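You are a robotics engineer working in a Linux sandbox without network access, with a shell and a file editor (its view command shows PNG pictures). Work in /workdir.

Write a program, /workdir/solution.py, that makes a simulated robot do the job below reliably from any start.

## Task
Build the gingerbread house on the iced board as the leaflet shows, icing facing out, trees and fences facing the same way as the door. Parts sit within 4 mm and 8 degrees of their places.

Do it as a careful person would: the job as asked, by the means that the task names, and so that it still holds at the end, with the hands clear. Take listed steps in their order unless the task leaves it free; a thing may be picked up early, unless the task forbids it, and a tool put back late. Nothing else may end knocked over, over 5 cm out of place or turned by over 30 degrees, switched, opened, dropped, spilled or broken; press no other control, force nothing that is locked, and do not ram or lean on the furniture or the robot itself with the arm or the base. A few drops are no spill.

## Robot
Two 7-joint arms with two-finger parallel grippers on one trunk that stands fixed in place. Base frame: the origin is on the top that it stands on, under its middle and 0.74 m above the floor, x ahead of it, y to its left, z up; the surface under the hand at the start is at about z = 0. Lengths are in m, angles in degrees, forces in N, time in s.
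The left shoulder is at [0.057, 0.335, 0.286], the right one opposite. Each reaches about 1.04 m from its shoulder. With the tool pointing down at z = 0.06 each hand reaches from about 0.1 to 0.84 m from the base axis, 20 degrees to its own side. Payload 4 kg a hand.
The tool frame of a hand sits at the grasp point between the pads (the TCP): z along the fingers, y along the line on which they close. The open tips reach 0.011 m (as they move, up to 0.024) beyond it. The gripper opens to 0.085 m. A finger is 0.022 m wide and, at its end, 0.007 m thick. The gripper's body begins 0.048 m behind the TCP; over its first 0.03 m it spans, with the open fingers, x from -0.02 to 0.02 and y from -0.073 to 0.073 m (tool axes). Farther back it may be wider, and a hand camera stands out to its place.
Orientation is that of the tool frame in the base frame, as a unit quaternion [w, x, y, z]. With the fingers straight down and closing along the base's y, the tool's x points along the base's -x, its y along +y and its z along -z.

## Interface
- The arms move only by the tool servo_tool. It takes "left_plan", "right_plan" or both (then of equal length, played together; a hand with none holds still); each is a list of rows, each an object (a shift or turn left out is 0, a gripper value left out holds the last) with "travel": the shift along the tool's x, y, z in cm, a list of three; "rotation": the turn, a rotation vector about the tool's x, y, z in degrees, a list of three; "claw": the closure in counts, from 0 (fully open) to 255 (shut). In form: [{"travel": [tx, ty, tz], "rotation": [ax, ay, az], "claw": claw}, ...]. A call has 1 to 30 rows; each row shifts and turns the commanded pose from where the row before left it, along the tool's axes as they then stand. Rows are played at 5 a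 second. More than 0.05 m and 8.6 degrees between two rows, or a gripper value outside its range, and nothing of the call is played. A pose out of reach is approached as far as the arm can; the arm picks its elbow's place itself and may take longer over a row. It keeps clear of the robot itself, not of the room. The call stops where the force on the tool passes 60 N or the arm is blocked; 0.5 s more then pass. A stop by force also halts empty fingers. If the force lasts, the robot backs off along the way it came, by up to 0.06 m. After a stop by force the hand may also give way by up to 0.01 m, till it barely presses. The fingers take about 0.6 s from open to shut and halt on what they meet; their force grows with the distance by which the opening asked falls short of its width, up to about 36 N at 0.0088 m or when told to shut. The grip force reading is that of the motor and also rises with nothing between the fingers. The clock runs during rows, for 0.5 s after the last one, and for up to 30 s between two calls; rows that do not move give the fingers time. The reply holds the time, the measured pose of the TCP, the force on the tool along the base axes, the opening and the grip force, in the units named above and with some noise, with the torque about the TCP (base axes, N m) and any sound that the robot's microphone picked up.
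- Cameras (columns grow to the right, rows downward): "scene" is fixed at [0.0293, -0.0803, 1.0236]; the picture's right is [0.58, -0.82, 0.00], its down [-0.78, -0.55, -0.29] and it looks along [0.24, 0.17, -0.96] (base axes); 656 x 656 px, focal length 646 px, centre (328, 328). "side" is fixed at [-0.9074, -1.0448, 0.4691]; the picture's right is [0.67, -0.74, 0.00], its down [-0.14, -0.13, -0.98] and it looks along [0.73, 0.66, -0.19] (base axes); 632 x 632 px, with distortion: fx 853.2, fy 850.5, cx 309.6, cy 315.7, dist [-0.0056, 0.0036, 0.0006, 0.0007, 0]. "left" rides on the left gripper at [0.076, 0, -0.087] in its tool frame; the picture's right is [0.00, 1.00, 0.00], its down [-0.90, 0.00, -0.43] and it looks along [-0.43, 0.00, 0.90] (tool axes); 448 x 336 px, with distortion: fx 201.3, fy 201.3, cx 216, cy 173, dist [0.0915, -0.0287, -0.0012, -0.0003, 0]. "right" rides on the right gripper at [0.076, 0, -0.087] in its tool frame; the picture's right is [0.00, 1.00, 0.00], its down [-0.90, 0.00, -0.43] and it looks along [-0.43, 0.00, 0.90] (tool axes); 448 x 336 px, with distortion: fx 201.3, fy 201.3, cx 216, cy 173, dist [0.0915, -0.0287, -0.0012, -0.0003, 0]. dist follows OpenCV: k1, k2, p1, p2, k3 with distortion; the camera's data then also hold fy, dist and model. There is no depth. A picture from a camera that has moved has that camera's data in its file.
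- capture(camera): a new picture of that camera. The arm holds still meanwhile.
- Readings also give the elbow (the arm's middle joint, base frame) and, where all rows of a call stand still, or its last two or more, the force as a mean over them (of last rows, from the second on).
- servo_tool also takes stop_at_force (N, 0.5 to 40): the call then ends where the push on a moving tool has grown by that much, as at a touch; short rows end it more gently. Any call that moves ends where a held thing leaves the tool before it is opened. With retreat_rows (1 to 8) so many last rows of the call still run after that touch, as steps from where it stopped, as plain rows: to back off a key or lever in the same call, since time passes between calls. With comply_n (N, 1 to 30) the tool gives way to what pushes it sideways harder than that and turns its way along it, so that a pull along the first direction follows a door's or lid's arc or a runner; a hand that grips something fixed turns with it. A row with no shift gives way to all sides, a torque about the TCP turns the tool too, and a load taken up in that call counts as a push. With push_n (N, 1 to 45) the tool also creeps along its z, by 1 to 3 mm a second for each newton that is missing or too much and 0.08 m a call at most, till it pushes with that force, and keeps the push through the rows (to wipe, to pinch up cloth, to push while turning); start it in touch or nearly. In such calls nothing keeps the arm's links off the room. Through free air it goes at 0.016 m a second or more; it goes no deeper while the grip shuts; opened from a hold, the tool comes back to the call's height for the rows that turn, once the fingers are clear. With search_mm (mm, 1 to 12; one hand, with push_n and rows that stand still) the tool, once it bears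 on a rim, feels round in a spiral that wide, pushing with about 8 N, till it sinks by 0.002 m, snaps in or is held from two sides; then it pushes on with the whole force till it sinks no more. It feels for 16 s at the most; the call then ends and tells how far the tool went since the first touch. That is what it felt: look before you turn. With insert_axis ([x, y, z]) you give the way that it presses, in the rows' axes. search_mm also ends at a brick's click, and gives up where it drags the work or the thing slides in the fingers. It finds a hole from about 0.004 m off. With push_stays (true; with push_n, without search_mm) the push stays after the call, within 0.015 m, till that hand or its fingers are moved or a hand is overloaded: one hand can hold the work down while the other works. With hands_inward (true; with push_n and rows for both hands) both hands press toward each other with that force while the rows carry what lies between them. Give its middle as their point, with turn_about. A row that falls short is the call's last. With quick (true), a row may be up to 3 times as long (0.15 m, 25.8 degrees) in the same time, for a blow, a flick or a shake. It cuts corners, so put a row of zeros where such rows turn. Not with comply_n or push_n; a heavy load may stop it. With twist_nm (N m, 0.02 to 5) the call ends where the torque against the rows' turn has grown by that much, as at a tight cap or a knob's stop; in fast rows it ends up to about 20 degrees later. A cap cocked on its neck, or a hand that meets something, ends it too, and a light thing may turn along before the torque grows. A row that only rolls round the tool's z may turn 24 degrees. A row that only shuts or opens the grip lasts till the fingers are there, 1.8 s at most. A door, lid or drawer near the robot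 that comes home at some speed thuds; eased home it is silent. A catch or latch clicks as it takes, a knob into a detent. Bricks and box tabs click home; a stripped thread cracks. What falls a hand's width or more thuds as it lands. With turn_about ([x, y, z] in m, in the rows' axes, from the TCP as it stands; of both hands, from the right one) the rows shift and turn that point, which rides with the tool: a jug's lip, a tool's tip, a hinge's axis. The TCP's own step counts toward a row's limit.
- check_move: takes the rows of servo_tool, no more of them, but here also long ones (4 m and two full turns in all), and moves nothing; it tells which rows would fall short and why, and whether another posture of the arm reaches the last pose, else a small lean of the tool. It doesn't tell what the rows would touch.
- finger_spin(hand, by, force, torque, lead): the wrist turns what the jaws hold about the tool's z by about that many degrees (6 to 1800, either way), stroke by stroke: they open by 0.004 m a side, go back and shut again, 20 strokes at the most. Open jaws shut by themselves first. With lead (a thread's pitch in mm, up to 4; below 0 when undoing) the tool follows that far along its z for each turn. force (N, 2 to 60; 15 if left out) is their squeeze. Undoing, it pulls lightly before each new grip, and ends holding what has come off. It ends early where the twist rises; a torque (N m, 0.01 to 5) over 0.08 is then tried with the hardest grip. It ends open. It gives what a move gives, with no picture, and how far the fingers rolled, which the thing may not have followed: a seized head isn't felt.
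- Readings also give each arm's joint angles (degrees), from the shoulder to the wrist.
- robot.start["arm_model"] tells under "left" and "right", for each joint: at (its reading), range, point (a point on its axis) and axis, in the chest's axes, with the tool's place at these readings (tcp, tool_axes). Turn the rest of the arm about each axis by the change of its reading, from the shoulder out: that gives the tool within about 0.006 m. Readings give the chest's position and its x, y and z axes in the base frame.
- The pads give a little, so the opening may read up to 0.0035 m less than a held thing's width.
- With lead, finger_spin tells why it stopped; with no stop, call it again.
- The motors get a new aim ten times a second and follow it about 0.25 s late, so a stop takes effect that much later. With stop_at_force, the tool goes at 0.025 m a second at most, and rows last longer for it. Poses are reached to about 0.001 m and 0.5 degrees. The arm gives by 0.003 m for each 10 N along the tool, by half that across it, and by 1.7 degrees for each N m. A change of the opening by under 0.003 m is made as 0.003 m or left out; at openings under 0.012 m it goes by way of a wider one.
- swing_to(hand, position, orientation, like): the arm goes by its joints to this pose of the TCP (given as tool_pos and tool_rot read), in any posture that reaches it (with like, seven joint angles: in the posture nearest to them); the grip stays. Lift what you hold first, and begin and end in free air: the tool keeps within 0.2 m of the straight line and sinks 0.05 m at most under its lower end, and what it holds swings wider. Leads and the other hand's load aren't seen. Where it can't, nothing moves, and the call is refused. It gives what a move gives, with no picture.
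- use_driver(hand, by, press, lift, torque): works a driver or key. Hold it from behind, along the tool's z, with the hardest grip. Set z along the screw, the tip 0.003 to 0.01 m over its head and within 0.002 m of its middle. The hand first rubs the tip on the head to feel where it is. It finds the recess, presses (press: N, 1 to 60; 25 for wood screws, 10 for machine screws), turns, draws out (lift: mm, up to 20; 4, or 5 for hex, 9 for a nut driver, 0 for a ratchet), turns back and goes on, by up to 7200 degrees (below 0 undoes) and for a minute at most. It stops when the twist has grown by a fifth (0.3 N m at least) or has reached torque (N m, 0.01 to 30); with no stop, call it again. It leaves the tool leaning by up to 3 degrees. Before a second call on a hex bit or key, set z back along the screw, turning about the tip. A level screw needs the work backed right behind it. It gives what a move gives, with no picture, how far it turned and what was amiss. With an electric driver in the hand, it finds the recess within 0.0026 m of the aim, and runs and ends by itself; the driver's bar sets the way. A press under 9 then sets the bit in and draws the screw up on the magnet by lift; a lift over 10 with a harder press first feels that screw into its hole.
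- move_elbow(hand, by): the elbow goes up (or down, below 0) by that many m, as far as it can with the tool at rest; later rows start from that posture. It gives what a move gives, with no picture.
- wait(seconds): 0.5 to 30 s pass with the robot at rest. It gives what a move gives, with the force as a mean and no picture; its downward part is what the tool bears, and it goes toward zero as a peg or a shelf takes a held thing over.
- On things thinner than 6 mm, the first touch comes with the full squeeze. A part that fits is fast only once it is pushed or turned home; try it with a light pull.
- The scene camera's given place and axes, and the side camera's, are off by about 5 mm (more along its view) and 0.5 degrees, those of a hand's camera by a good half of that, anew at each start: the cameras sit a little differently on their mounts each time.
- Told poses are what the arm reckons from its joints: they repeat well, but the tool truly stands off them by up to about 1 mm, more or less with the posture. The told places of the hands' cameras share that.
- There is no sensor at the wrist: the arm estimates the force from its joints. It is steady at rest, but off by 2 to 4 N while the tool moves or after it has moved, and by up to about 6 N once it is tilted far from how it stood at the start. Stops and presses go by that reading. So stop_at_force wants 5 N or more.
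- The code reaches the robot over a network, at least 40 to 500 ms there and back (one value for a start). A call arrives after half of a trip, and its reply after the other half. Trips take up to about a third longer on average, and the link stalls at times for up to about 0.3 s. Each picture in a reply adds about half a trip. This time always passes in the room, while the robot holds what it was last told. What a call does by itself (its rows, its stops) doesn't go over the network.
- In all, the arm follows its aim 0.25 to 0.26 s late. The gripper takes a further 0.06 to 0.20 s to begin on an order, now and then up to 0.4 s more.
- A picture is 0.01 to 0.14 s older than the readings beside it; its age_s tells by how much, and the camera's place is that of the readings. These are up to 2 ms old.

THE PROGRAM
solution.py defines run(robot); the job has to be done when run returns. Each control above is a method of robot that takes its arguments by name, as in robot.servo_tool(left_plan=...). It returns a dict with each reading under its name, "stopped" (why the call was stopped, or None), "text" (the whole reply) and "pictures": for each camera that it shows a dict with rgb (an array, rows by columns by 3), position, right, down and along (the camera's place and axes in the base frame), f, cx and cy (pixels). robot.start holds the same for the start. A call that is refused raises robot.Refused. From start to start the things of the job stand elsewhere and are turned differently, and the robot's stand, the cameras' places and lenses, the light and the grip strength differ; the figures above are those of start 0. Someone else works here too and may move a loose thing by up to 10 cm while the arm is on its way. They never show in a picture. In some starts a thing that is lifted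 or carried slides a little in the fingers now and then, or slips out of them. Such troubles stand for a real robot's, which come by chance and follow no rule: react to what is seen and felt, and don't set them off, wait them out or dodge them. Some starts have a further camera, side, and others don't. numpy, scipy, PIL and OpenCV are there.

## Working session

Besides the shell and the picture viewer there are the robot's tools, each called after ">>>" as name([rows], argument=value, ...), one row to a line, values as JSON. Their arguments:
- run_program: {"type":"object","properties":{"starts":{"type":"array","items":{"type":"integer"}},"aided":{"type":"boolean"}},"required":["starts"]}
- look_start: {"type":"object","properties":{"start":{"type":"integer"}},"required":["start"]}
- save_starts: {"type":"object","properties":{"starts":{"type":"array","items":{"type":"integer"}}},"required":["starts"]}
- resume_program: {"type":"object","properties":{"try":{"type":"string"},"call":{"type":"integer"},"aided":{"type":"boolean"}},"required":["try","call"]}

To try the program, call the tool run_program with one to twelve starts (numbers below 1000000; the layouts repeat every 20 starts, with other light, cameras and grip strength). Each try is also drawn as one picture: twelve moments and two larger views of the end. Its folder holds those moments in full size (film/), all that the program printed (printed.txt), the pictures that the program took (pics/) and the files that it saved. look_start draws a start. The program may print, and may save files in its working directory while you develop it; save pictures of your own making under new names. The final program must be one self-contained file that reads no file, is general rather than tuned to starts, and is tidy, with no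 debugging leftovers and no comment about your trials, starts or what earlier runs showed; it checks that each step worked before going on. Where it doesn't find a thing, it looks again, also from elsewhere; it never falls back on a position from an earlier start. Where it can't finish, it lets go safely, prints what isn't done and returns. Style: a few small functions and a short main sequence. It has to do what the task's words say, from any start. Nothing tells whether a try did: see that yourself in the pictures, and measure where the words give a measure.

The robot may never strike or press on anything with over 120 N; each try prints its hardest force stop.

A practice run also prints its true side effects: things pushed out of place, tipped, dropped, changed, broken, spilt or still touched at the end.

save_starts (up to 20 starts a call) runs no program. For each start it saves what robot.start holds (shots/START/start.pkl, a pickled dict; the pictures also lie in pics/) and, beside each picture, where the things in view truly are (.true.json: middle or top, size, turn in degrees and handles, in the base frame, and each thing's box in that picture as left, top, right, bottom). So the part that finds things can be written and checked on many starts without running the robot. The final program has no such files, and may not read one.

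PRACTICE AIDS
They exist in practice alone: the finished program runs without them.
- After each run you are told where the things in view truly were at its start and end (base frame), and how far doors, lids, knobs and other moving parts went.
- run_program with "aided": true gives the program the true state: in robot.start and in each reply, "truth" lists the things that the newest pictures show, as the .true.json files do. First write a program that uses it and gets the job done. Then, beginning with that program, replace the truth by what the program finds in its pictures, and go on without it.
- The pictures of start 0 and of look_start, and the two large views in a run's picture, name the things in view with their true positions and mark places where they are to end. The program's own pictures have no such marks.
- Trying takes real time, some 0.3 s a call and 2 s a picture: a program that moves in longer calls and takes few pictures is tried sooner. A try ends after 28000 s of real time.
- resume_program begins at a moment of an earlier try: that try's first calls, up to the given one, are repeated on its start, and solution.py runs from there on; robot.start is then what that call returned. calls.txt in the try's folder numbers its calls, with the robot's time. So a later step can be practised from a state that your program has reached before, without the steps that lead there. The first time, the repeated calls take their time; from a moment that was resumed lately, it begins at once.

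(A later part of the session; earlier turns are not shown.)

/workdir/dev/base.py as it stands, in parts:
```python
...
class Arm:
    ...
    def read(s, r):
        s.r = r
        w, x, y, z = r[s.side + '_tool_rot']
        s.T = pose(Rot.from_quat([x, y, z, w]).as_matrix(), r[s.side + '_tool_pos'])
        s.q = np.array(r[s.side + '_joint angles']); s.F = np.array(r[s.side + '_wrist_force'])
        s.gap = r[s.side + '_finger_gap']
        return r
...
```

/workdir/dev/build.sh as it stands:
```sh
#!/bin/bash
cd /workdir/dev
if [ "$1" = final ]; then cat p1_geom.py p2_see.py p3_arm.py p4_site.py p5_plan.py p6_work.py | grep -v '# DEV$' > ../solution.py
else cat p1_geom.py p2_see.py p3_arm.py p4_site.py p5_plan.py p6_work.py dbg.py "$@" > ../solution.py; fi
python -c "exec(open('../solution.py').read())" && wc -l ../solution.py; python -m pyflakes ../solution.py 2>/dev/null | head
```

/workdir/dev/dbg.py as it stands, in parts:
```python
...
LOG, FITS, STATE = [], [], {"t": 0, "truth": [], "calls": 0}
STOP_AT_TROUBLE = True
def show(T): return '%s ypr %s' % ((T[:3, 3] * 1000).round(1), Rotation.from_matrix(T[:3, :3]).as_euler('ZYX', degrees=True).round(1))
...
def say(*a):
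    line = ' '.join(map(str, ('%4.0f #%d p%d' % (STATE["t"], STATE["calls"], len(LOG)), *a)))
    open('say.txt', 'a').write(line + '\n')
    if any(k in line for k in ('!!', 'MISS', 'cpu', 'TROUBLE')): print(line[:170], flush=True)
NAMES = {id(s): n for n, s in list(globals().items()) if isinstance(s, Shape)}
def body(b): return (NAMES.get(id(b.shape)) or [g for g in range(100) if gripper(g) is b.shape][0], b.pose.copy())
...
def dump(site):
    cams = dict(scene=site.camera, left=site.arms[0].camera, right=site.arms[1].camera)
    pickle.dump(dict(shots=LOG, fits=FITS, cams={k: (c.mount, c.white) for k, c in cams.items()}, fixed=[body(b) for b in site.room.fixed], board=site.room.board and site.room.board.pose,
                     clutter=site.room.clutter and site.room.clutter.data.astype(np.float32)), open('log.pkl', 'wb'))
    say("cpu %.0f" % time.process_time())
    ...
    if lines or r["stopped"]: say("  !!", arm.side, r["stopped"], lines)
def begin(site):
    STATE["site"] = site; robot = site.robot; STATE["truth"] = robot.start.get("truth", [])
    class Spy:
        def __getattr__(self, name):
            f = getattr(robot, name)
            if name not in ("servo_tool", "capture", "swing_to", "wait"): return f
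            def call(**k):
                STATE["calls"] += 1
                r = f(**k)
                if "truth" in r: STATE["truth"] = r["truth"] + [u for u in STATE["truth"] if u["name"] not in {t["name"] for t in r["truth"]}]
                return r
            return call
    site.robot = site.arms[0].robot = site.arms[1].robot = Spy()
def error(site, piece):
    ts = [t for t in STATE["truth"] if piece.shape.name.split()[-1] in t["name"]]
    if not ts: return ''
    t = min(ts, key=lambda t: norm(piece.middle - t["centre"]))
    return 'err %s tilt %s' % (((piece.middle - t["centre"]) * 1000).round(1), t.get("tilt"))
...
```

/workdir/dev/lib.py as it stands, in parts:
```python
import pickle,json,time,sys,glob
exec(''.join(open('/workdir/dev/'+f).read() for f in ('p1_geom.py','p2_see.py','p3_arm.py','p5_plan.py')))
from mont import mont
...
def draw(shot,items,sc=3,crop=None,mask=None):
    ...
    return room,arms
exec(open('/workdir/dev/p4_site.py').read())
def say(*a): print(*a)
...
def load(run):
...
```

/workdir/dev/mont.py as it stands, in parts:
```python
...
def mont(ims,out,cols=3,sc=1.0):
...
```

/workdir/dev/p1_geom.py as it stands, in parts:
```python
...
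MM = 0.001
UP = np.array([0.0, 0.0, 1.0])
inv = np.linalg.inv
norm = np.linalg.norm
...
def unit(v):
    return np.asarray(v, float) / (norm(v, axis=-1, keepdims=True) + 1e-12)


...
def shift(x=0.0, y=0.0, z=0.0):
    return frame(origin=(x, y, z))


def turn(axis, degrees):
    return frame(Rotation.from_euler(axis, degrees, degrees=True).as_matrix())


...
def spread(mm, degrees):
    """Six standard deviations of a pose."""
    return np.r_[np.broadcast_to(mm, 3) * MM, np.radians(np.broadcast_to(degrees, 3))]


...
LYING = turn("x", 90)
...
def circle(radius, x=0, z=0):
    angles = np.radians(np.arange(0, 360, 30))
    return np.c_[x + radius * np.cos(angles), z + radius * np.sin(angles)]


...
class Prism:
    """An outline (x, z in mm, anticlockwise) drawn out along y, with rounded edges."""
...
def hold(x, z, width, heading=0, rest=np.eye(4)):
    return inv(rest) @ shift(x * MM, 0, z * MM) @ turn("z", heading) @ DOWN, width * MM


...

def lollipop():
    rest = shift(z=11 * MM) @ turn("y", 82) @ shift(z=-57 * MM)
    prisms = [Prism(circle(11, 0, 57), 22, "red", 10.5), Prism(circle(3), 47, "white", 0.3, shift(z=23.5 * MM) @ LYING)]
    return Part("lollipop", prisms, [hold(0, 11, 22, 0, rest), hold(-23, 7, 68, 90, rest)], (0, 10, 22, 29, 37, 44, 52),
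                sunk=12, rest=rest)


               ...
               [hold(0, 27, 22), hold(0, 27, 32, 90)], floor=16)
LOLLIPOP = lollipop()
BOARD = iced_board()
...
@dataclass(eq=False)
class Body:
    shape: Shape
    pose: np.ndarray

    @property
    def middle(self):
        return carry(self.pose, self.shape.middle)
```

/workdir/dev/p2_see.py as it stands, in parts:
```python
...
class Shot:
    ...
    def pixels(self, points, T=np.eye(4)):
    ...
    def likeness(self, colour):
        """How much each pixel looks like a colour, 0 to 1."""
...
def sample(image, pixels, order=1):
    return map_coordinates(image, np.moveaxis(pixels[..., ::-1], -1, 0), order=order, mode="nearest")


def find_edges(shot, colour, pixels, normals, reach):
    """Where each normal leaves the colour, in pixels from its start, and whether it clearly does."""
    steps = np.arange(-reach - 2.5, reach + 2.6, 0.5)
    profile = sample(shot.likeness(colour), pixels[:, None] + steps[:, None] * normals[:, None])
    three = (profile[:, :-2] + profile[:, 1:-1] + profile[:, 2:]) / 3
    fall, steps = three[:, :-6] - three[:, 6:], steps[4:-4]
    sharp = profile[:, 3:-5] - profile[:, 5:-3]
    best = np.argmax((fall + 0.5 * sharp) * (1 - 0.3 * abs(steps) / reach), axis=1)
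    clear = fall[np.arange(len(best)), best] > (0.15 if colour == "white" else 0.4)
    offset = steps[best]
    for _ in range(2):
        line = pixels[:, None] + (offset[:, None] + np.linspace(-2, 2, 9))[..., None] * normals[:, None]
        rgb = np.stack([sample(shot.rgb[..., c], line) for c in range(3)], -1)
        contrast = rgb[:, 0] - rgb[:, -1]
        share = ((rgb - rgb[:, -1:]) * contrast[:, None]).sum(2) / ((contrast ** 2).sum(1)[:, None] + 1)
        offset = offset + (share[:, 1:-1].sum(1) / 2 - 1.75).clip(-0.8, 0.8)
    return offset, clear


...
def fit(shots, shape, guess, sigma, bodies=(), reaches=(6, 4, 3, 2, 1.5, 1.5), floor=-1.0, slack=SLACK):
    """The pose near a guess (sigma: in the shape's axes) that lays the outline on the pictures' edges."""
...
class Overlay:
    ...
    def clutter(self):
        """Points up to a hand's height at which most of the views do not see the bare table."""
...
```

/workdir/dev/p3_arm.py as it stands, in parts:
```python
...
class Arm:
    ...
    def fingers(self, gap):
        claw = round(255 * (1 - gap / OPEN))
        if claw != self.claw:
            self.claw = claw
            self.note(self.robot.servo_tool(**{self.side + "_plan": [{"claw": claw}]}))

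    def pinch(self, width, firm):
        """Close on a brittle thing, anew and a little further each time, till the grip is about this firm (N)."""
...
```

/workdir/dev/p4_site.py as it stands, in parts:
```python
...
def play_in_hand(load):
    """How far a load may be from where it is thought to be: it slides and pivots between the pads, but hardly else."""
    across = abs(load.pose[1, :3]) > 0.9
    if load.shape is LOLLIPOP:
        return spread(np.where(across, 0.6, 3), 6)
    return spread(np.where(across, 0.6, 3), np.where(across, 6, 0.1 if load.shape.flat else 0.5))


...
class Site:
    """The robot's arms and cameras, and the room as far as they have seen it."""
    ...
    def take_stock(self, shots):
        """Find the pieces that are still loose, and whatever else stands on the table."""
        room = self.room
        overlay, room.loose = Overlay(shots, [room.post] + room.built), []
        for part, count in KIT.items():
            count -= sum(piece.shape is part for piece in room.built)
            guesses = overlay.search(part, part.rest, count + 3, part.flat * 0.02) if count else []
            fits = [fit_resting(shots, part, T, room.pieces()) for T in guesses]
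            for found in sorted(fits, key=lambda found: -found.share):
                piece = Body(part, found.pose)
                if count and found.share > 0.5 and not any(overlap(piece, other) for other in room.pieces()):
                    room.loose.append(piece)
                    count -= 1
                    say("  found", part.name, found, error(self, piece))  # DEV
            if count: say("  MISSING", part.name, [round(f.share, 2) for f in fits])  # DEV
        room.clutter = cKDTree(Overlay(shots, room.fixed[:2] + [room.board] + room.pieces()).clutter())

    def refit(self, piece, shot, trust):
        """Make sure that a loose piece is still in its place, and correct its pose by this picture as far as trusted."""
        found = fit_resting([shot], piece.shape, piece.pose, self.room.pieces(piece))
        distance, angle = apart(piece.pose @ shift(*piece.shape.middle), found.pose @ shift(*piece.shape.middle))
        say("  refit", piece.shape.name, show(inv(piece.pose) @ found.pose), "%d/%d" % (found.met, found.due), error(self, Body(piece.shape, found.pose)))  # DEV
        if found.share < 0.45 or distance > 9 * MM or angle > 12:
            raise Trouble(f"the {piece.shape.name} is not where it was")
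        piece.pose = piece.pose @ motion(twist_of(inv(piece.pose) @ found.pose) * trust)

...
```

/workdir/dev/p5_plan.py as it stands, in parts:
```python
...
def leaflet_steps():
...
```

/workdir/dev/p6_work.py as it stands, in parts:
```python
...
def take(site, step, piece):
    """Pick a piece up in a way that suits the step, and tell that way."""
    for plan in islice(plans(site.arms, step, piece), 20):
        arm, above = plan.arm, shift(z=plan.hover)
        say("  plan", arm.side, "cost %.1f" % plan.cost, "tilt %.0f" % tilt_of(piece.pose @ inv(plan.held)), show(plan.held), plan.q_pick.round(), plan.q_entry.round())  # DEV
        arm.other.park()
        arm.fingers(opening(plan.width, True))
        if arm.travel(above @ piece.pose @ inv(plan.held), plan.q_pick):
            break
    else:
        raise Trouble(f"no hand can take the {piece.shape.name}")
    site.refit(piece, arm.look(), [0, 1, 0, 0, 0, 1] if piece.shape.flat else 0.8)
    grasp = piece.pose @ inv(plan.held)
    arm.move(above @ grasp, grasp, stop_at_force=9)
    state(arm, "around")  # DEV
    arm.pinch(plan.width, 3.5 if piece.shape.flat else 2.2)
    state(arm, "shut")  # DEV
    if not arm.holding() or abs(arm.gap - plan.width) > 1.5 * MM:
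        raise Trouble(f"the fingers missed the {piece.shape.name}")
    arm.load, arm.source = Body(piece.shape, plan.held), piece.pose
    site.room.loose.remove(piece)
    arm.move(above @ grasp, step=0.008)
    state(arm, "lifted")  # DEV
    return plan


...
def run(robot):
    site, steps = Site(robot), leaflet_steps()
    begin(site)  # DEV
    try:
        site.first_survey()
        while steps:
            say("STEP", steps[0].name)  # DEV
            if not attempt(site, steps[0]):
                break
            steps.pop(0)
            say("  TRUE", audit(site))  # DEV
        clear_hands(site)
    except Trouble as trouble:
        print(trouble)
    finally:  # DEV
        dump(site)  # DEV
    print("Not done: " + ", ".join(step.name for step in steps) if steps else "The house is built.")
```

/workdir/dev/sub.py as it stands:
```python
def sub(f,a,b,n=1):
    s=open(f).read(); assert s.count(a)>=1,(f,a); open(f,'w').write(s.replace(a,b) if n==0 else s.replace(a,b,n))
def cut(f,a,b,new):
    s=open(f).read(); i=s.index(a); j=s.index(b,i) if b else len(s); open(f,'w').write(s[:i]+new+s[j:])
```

View /workdir/v/b.png

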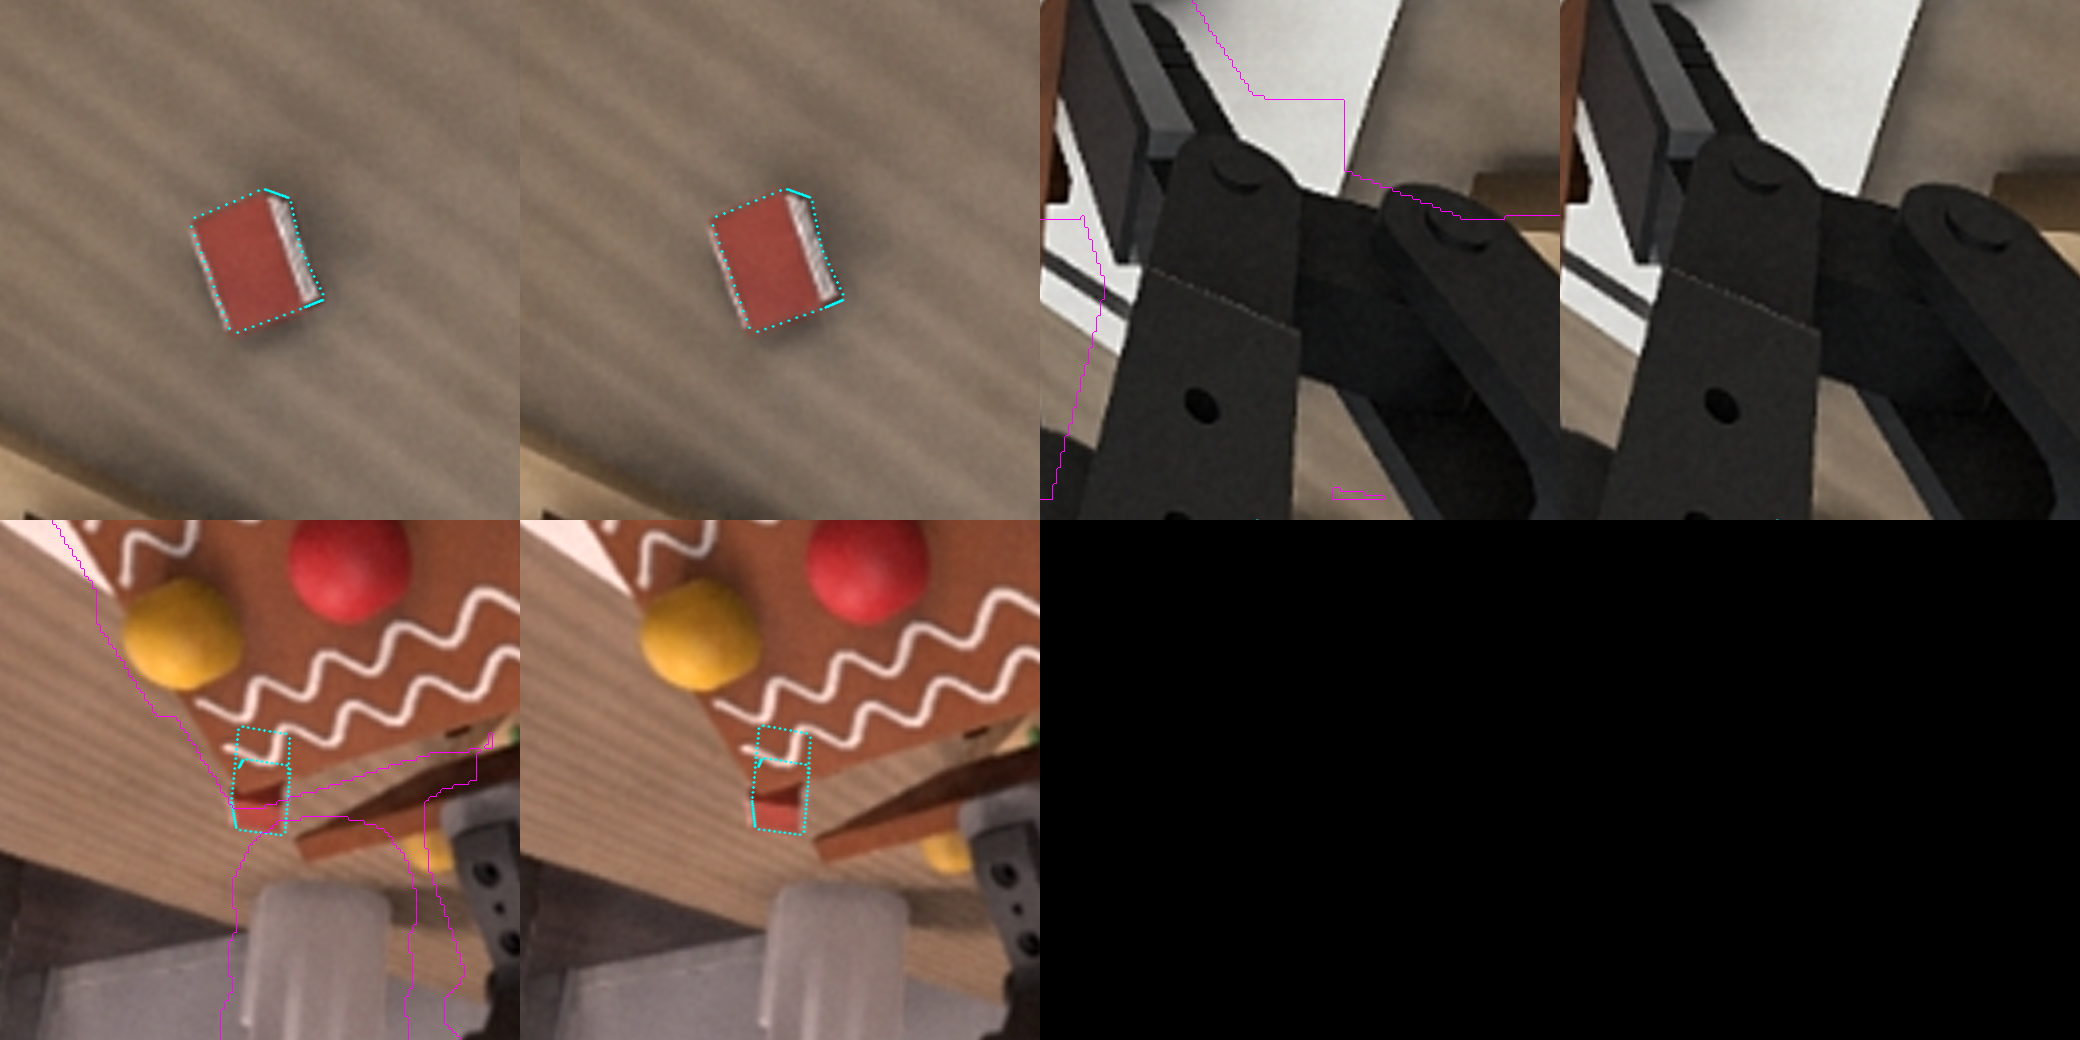

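View /workdir/v/a.png

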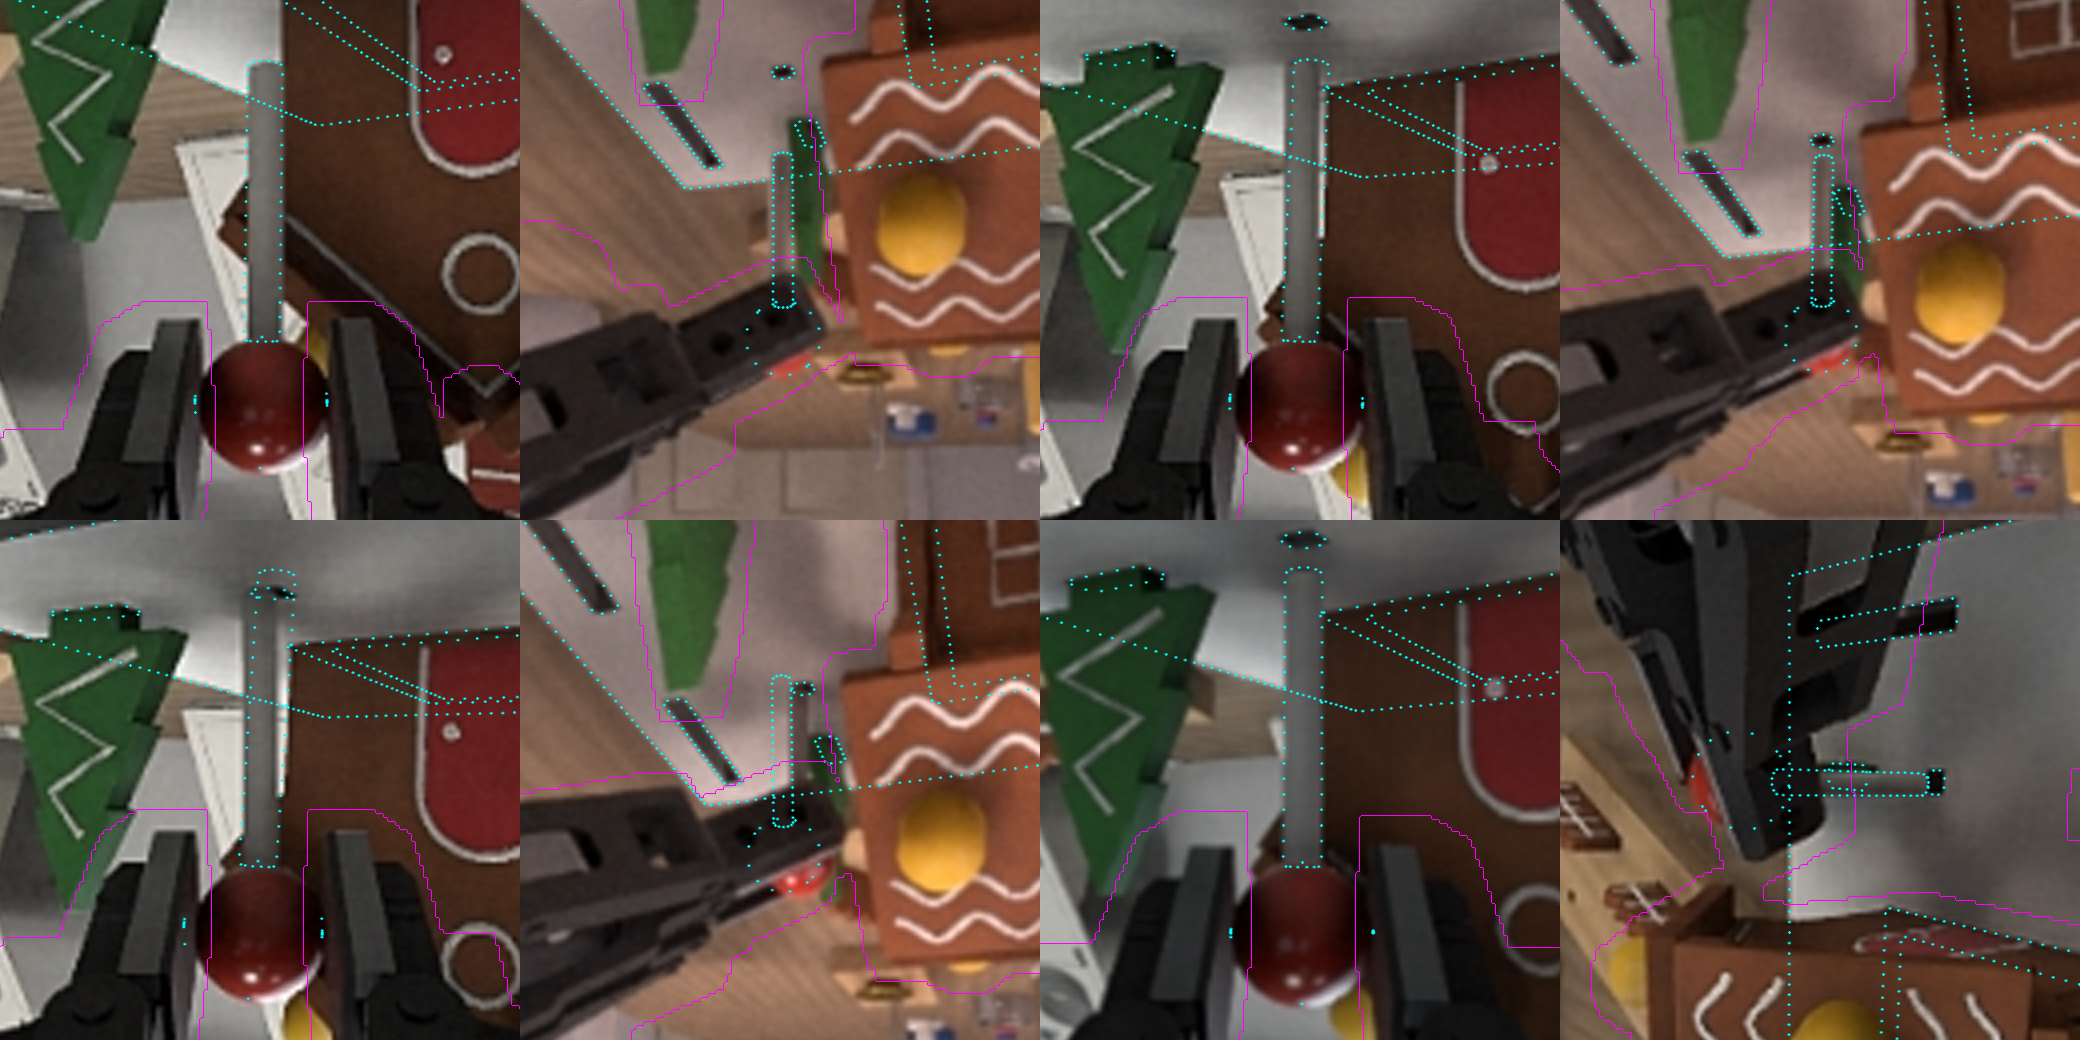

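```bash
cd /workdir; cat > solution.py <<'EOF'
def run(robot):
    def show(tag, r):
        print(tag, r["right_finger_gap"], r["right_finger_force"], r["right_wrist_force"], r["right_tool_pos"], r["stopped"], [l for l in r["text"].splitlines() if "heard" in l], [(t["centre"], t["tilt"]) for t in r.get("truth", []) if "lolli" in t["name"]])
    for c in [191, 194, 197, 200, 215, 255]:
        robot.servo_tool(right_plan=[{"claw": 170}])
        show(c, robot.servo_tool(right_plan=[{"claw": c}]))
        show("up", robot.servo_tool(right_plan=[{"travel": [0, 0, -1]}] * 2))
        show("pic", robot.capture(camera="right"))
        robot.servo_tool(right_plan=[{"travel": [0, 0, 1]}] * 2)
    robot.servo_tool(right_plan=[{"claw": 150}])
    robot.servo_tool(right_plan=[{"travel": [0, 0, -1]}] * 5)
EOF
```

```text
(no output)
```

>>> resume_program(try="017_start5", call=465, aided=true)

```text
start 5: the program crashed; ended at 864 s after 4 calls; force stops 0; side effects: gin lolly is still touched; picture: runs/018_start5/film.png
truly, at the start (base frame, m): iced board middle [0.365, -0.03, 0.009], turned -90.0 degrees; door gable middle [0.462, 0.175, 0.059], turned -92.0 degrees; window gable middle [0.467, 0.315, 0.059], turned -92.0 degrees; gingerbread wall middle [0.407, 0.317, 0.038], turned -92.0 degrees; biscuit tree middle [0.34, -0.177, 0.041], turned -59.0 degrees; biscuit fence middle [0.303, -0.232, 0.025], turned -59.0 degrees; gingerbread wall middle [0.402, 0.177, 0.038], turned -92.0 degrees; biscuit tree middle [0.379, -0.242, 0.041], turned -59.0 degrees; biscuit fence middle [0.355, -0.318, 0.025], turned -59.0 degrees; red lollipop middle [0.488, -0.24, 0.008], turned -14.0 degrees; roof slab middle [0.142, 0.198, 0.012], turned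 145.0 degrees; roof slab middle [0.284, 0.14, 0.012], turned -91.0 degrees; biscuit chimney middle [0.196, -0.148, 0.019], turned -137.0 degrees; biscuit rack middle [0.435, 0.246, 0.009], turned -92.0 degrees; gingerbread leaflet middle [0.629, -0.03, 0.133], turned -90.0 degrees; biscuit rack middle [0.354, -0.26, 0.009], turned -59.0 degrees
truly, at the end (base frame, m): iced board middle [0.365, -0.03, 0.009], turned -90.0 degrees; door gable middle [0.355, -0.029, 0.059], turned -90.0 degrees; window gable middle [0.445, -0.03, 0.059], turned 90.0 degrees; gingerbread wall middle [0.401, -0.072, 0.038], turned 0.0 degrees; biscuit tree middle [0.313, 0.036, 0.041], turned -90.0 degrees; biscuit fence middle [0.303, -0.232, 0.025], turned -59.0 degrees; gingerbread wall middle [0.4, 0.011, 0.038], turned -180.0 degrees; biscuit tree middle [0.313, -0.096, 0.041], turned -90.0 degrees; biscuit fence middle [0.355, -0.318, 0.025], turned -59.0 degrees; red lollipop middle [0.486, -0.247, 0.024], turned -15.0 degrees; roof slab middle [0.401, -0.064, 0.098], turned -90.0 degrees; roof slab middle [0.4, 0.005, 0.098], turned -90.0 degrees; biscuit chimney middle [0.401, -0.029, 0.128], turned -90.0 degrees; biscuit rack middle [0.354, -0.26, 0.009], turned -59.0 degrees; chilled dough log middle [0.415, -0.45, 0.04], turned -90.0 degrees; clear barrel middle [0.415, -0.54, 0.05], turned -90.0 degrees
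191 0.0215 0.1 [0.4, 1.4, 0.2] [0.4817, -0.2654, 0.0273] None [] [([0.488, -0.24, 0.008], 82)]
up 0.0215 0.4 [0.2, -0.2, 0.0] [0.4796, -0.2729, 0.0457] None [] [([0.486, -0.247, 0.024], 77)]
Traceback (most recent call last):
  File "solution.py", line 8, in run
    show("pic", robot.capture(camera="right"))
    ~~~~^^^^^^^^^^^^^^^^^^^^^^^^^^^^^^^^^^^^^^
  File "solution.py", line 3, in show
    print(tag, r["right_finger_gap"], r["right_finger_force"], r["right_wrist_force"], r["right_tool_pos"], r["stopped"], [l for l in r["text"].splitlines() if "heard" in l], [(t["centre"], t["tilt"]) for t in r.get("truth", []) if "lolli" in t["name"]])
               ~^^^^^^^^^^^^^^^^^^^^
KeyError: 'right_finger_gap'
```

```bash
cd /workdir; sed -i 's/        show("pic", robot.capture(camera="right"))/        print([(t["centre"], t["tilt"]) for t in robot.capture(camera="right")["truth"] if "lolli" in t["name"]])/' solution.py
```

```text
(no output)
```

>>> resume_program(try="017_start5", call=465, aided=true)

```text
start 5: the program ran to its end; ended at 893 s after 32 calls; force stops 0; side effects: none; picture: runs/019_start5/film.png
truly, at the start (base frame, m): iced board middle [0.365, -0.03, 0.009], turned -90.0 degrees; door gable middle [0.462, 0.175, 0.059], turned -92.0 degrees; window gable middle [0.467, 0.315, 0.059], turned -92.0 degrees; gingerbread wall middle [0.407, 0.317, 0.038], turned -92.0 degrees; biscuit tree middle [0.34, -0.177, 0.041], turned -59.0 degrees; biscuit fence middle [0.303, -0.232, 0.025], turned -59.0 degrees; gingerbread wall middle [0.402, 0.177, 0.038], turned -92.0 degrees; biscuit tree middle [0.379, -0.242, 0.041], turned -59.0 degrees; biscuit fence middle [0.355, -0.318, 0.025], turned -59.0 degrees; red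 lollipop middle [0.488, -0.24, 0.008], turned -14.0 degrees; roof slab middle [0.142, 0.198, 0.012], turned 145.0 degrees; roof slab middle [0.284, 0.14, 0.012], turned -91.0 degrees; biscuit chimney middle [0.196, -0.148, 0.019], turned -137.0 degrees; biscuit rack middle [0.435, 0.246, 0.009], turned -92.0 degrees; gingerbread leaflet middle [0.629, -0.03, 0.133], turned -90.0 degrees; biscuit rack middle [0.354, -0.26, 0.009], turned -59.0 degrees
truly, at the end (base frame, m): iced board middle [0.365, -0.03, 0.009], turned -90.0 degrees; door gable middle [0.355, -0.029, 0.059], turned -90.0 degrees; window gable middle [0.445, -0.03, 0.059], turned 90.0 degrees; biscuit tree middle [0.313, 0.036, 0.041], turned -90.0 degrees; biscuit fence middle [0.303, -0.232, 0.025], turned -59.0 degrees; biscuit tree middle [0.313, -0.096, 0.041], turned -90.0 degrees; biscuit fence middle [0.355, -0.318, 0.025], turned -59.0 degrees; red lollipop middle [0.488, -0.24, 0.008], turned -14.0 degrees; roof slab middle [0.401, -0.064, 0.098], turned -90.0 degrees; roof slab middle [0.4, 0.005, 0.098], turned -90.0 degrees; biscuit chimney middle [0.401, -0.029, 0.128], turned -90.0 degrees; biscuit rack middle [0.354, -0.26, 0.009], turned -59.0 degrees; chilled dough log middle [0.415, -0.45, 0.04], turned -90.0 degrees; clear barrel middle [0.415, -0.54, 0.05], turned -90.0 degrees; star disc middle [0.275, -0.468, 0.033], turned -90.0 degrees; gingerbread leaflet middle [0.629, -0.03, 0.133], turned -90.0 degrees
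191 0.0215 0.1 [0.4, 1.4, 0.2] [0.4817, -0.2654, 0.0273] None [] [([0.488, -0.24, 0.008], 82)]
up 0.0215 0.4 [0.2, -0.2, 0.0] [0.4796, -0.2729, 0.0457] None [] [([0.486, -0.247, 0.024], 77)]
[([0.486, -0.247, 0.024], 76)]
194 0.0218 1.9 [-0.8, 0.4, -0.2] [0.4815, -0.2655, 0.0275] None [] [([0.488, -0.24, 0.008], 82)]
up 0.0218 1.6 [0.8, 1.0, -1.2] [0.4795, -0.2732, 0.0456] None [] [([0.486, -0.248, 0.026], 82)]
[([0.486, -0.248, 0.026], 82)]
197 0.0215 10.5 [0.5, 0.3, -0.3] [0.4814, -0.2657, 0.0272] None [] [([0.488, -0.24, 0.008], 82)]
up 0.0215 10.8 [0.2, 0.8, 0.1] [0.4796, -0.2729, 0.0453] None [] [([0.486, -0.248, 0.026], 82)]
[([0.486, -0.248, 0.026], 82)]
200 0.0215 15.8 [-0.3, -0.1, 0.2] [0.4817, -0.2662, 0.0273] None [] [([0.488, -0.241, 0.008], 82)]
up 0.0215 15.8 [0.1, 0.7, -0.4] [0.4802, -0.2727, 0.0463] None [] [([0.486, -0.247, 0.027], 82)]
[([0.486, -0.247, 0.027], 82)]
215 0.0215 40.7 [-0.3, 0.3, 0.1] [0.4821, -0.2659, 0.0271] None [] [([0.488, -0.24, 0.008], 82)]
up 0.0215 40.9 [0.6, 0.0, -1.0] [0.4794, -0.2729, 0.0458] None [] [([0.486, -0.247, 0.026], 82)]
[([0.486, -0.247, 0.026], 82)]
255 0.0215 44.0 [1.3, -0.3, 0.8] [0.4821, -0.2659, 0.0271] None [] [([0.488, -0.24, 0.008], 82)]
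up 0.0215 43.4 [-0.9, 0.9, 0.2] [0.4796, -0.2733, 0.0454] None [] [([0.486, -0.248, 0.026], 82)]
[([0.486, -0.248, 0.026], 82)]
```

```bash
cd /workdir/dev; python - <<'EOF'
from sub import *
# dev: state save / restore
cut('dbg.py','def begin(site):','def error(','''import os
RESUME = os.environ.get("RESUME") or None
def unbody(b): return Body(globals()[b[0]], b[1])
def wrap(robot):
    class Spy:
        def __getattr__(self, name):
            f = getattr(robot, name)
            if name not in ("servo_tool", "capture", "swing_to", "wait"): return f
            def call(**k):
                STATE["calls"] += 1
                r = f(**k)
                if "truth" in r: STATE["truth"] = merge(r["truth"], STATE["truth"])
                return r
            return call
    spy = Spy(); spy.start = robot.start
    if RESUME:
        STATE["saved"] = pickle.load(open(RESUME, 'rb')); STATE["calls"] = STATE["saved"]["calls"]
        spy.start = {**STATE["saved"]["start"], **{k: v for k, v in spy.wait(seconds=0.5).items() if k != "pictures"}}
    STATE["start"] = {k: v for k, v in spy.start.items()}; STATE["truth"] = spy.start.get("truth", [])
    return spy
def merge(new, old):
    keep_old = [u for u in old if not any(t["name"] == u["name"] for t in new) or (sum(t["name"] == u["name"] for t in new) < sum(t["name"] == u["name"] for t in old)
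                and min(norm(np.subtract(t["centre"], u["centre"])) for t in new if t["name"] == u["name"]) == max(min(norm(np.subtract(t["centre"], v["centre"])) for t in new if t["name"] == u["name"]) for v in old if v["name"] == u["name"]))]
    return new + keep_old
def save_state(site):
    r = site.room
    pickle.dump(dict(start=STATE["start"], calls=STATE["calls"], claws=[a.claw for a in site.arms], clutter=r.clutter.data.astype(np.float32),
                     cams=[(c.mount, c.white) for c in (site.camera, site.arms[0].camera, site.arms[1].camera)], shares=[b.share for b in r.loose],
                     **{k: [body(b) for b in v] for k, v in dict(loose=r.loose, built=r.built, fixed=r.fixed[1:], two=[r.board, r.unseen]).items()}), open('state%d.pkl' % len(r.built), 'wb'))
def begin(site, steps):
    STATE["site"] = site
    if RESUME:
        def restore():
            d, r = STATE["saved"], site.room
            r.loose, r.built, more, (r.board, r.unseen) = [[unbody(b) for b in d[k]] for k in ("loose", "built", "fixed", "two")]
            r.fixed += more; r.clutter = cKDTree(d["clutter"])
            for b, s in zip(r.loose, d["shares"]): b.share = s
            for c, (m, w) in zip((site.camera, site.arms[0].camera, site.arms[1].camera), d["cams"]): c.mount, c.white = m, w
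            for a, c in zip(site.arms, d["claws"]): a.claw = c
            del steps[:len(r.built)]
            del steps[LIMIT:]
        site.first_survey = restore
LIMIT = 12
''')
sub('p6_work.py','''    site, steps = Site(robot), leaflet_steps()
    begin(site)  # DEV''','''    robot = wrap(robot)  # DEV
    site, steps = Site(robot), leaflet_steps()
    begin(site, steps)  # DEV''')
sub('p6_work.py','''            say("STEP", steps[0].name)  # DEV
''','''            say("STEP", steps[0].name)  # DEV
            save_state(site)  # DEV
''')
# share
sub('p1_geom.py','''class Body:
    shape: Shape
    pose: np.ndarray
''','''class Body:
    """share: how much of its outline the pictures showed when it was found."""
    shape: Shape
    pose: np.ndarray
    share: float = 0.7
''')
sub('p4_site.py',"piece = Body(part, found.pose)\n                if count and found.share > 0.5","piece = Body(part, found.pose, found.share)\n                if count and found.share > 0.45")
sub('p4_site.py',"if found.share < 0.45 or distance","if found.share < 0.52 * piece.share or distance")
# lollipop model
cut('p1_geom.py','def lollipop():','GABLE = ','''class Lollipop(Part):
    """A ball on a stick. The stick is as pale as the board, so its edges are known by any contrast."""

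    def __init__(self):
        rest = shift(z=11 * MM) @ turn("y", 82) @ shift(z=-57 * MM)
        prisms = [Prism(circle(11, 0, 57), 22, "red", 10.5), Prism(circle(3), 47, "white", 0.3, shift(z=23.5 * MM) @ LYING)]
        holds = [hold(0, 11, 22, 0, rest), hold(-23, 7, 68, 90, rest)]
        super().__init__("lollipop", prisms, holds, (0, 10, 22, 29, 37, 44, 52), sunk=12, rest=rest)

    def rim(self, eye):
        centre = 57 * MM * UP
        side = unit(np.cross(eye, UP))
        below = unit(np.cross(centre - eye, side))
        angles = np.radians(np.arange(40, 321, 14))[:, None]
        ball = np.cos(angles) * below * -np.sign(below[2]) + np.sin(angles) * side
        stick = [(z * MM * UP + 3 * MM * s * side, s * side, UP) for z in range(2, 44, 2) for s in (1, -1)]
        end = unit(np.cross(side, UP)) * np.sign(np.cross(side, UP) @ eye) * np.sign(eye[2])
        tip = [(3 * MM * unit(end + t * side), -UP, np.cross(UP, unit(end + t * side))) for t in (-0.5, 0, 0.5)]
        rows = np.r_[np.stack([centre + 11 * MM * ball, ball, np.cross(ball, unit(centre - eye))], 1), stick, tip]
        return (*rows.transpose(1, 0, 2), np.where(np.arange(len(rows)) < len(ball), "red", "any"))


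''')
sub('p1_geom.py',"LOLLIPOP = lollipop()","LOLLIPOP = Lollipop()")
cut('p2_see.py','''    profile = sample(shot.likeness(colour), pixels[:, None] + steps''','    offset = steps[best]','''    line = pixels[:, None] + steps[:, None] * normals[:, None]
    if colour == "any":
        profile = np.stack([np.log(sample(shot.rgb[..., c], line) + 5) for c in range(3)], -1)
    else:
        profile = sample(shot.likeness(colour), line)
    three = (profile[:, :-2] + profile[:, 1:-1] + profile[:, 2:]) / 3
    fall, sharp, steps = three[:, :-6] - three[:, 6:], profile[:, 3:-5] - profile[:, 5:-3], steps[4:-4]
    if colour == "any":
        fall, sharp = np.sqrt(norm(fall, axis=2)), np.sqrt(norm(sharp, axis=2))
    best = np.argmax((fall + 0.5 * sharp) * (1 - 0.3 * abs(steps) / reach), axis=1)
    clear = fall[np.arange(len(best)), best] > (0.15 if colour == "white" else 0.4)
''')
EOF
./build.sh; cat > t13.py <<'EOF'
exec(open('lib.py').read())
ims=[]
for run,ps in (('017_start5',(126,128,130)),('017_start0',(118,120,122))):
    D,S=load(run)
    for p in ps:
        f=[f for f in D['fits'] if f['shots'][-1]==p-1][0]
        m=fit(f['S'],LOLLIPOP,f['guess'],spread([1.5,.6,1.5],2),f['pieces'],(4,3,2,1.5,1.5),floor=f['board'][2,3]+.002)
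        print(run,p,show(inv(f['guess'])@m.pose),m.met,m.due,'old',show(inv(f['guess'])@f['pose']))
        f['pose']=m.pose; ims+=[draw(s,[(LOLLIPOP,m.pose)],4,200) for s in f['S']]
mont(ims,'/workdir/v/a.png',4,1)
EOF
python t13.py
```

```text
1665 ../solution.py
017_start5 126 [-0.36  1.06  0.23] ypr [-0.02  0.76  0.55] 77 88 old [-0.39  1.23 -0.1 ] ypr [0.14 0.43 0.83]
017_start5 128 [-0.35  0.07  0.14] ypr [-0.1  -0.    0.19] 66 87 old [-0.28  1.29  0.87] ypr [ 0.01 -0.35  1.88]
017_start5 130 [-0.3  -1.47  1.35] ypr [-0.1   0.1  -2.02] 60 73 old [-6.69  0.93  1.47] ypr [0.34 1.66 1.25]
017_start0 118 [-0.22 -0.21  1.35] ypr [-0.09 -0.16  0.09] 62 84 old [-0.2  -0.31  2.08] ypr [-0.03 -0.83 -0.31]
017_start0 120 [ 0.65  0.05 -0.21] ypr [0.05 0.03 0.14] 64 80 old [-0.08  0.06 -0.56] ypr [-0.01  0.03  0.19]
017_start0 122 [ 0.87 -0.01 -0.15] ypr [ 0.01 -0.47  0.07] 49 65 old [ 0.33 -0.07 -0.11] ypr [-0.01  0.69 -0.03]
```

View /workdir/v/a.png

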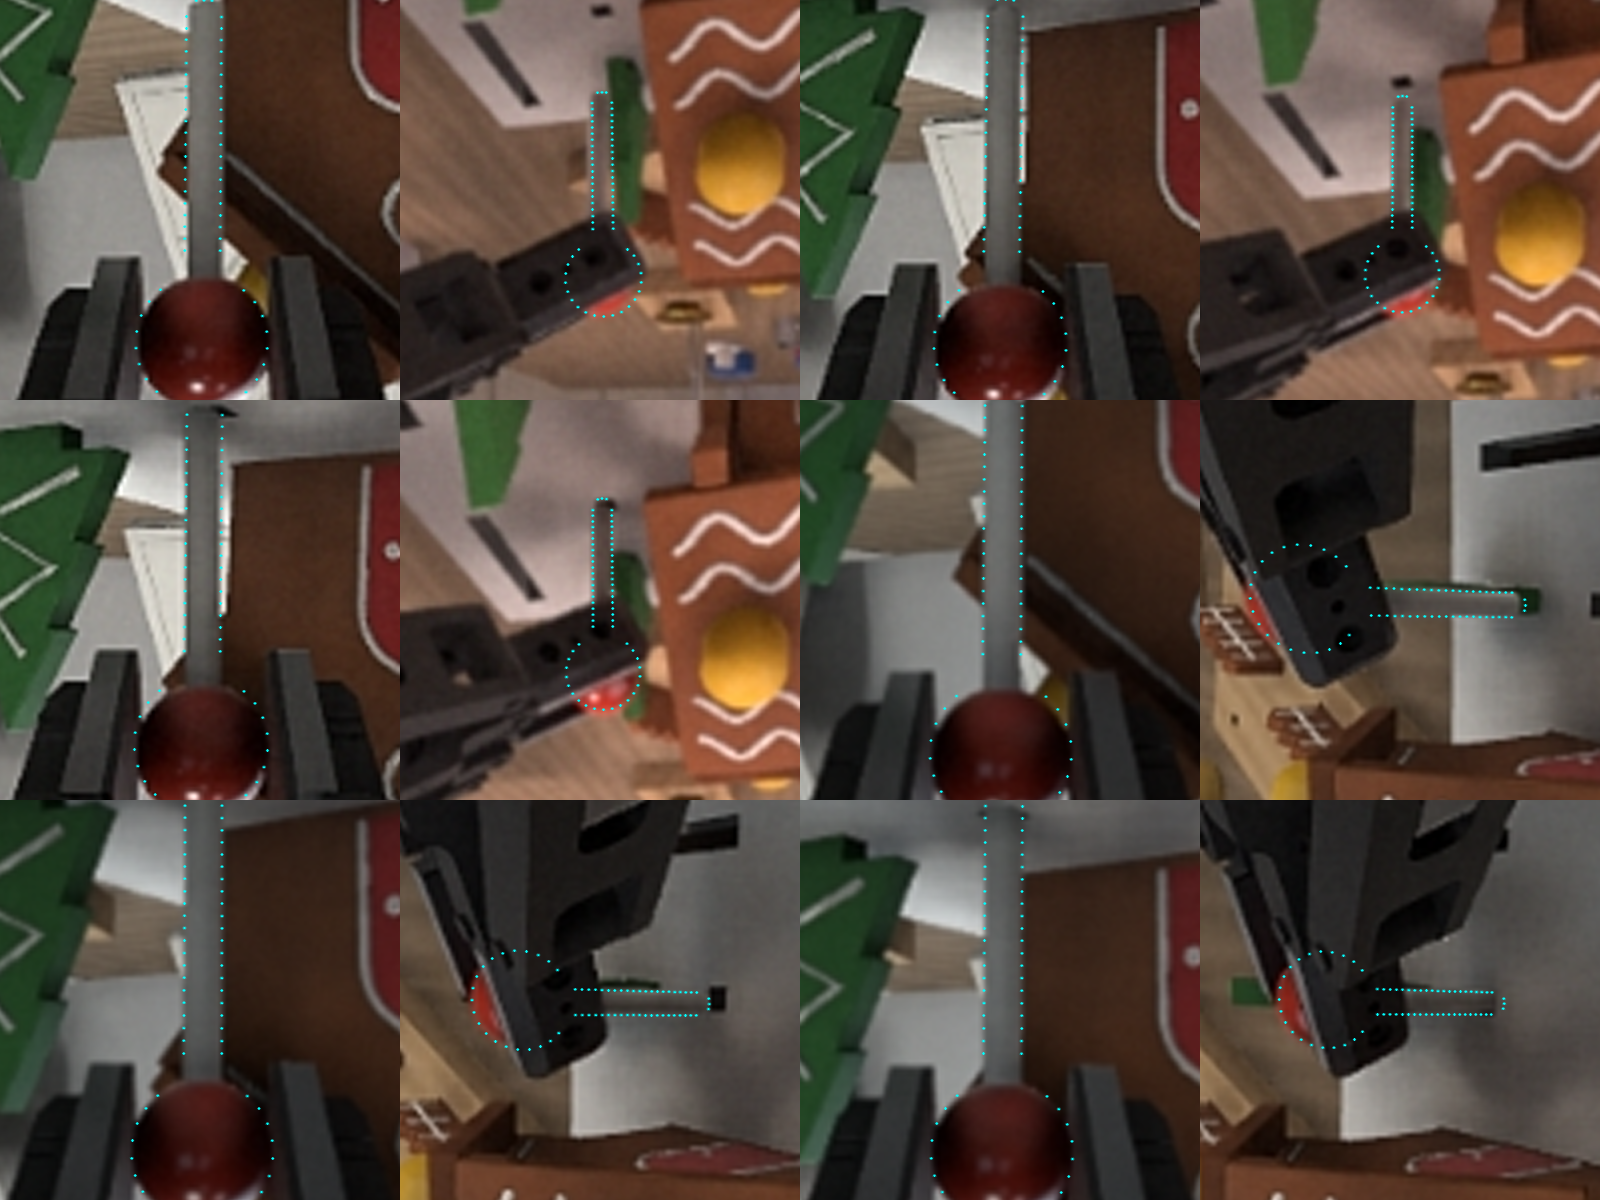

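```bash
cd /workdir/dev; python - <<'EOF'
from sub import *
sub('p6_work.py','''    arm.pinch(plan.width, 3.5 if piece.shape.flat else 2.2)
''','''    if piece.shape is LOLLIPOP:
        arm.fingers(plan.width - 4.5 * MM)
    else:
        arm.pinch(plan.width, 3.5 if piece.shape.flat else 2.2)
''')
sub('p6_work.py',"abs(arm.gap - plan.width) > 1.5 * MM","abs(arm.gap - plan.width) > 2 * MM")
sub('p4_site.py',"return spread(np.where(across, 0.6, 3), 6)","return spread(np.where(across, 0.6, 1.5), 2)")
sub('dbg.py',"STOP_AT_TROUBLE = True","STOP_AT_TROUBLE = False")
sub('dbg.py',"('!!', 'MISS', 'cpu', 'TROUBLE')): print(line[:170]","('!!', 'MISSING', 'cpu')): print(line[:110]")
EOF
./build.sh
```

```text
1668 ../solution.py
```

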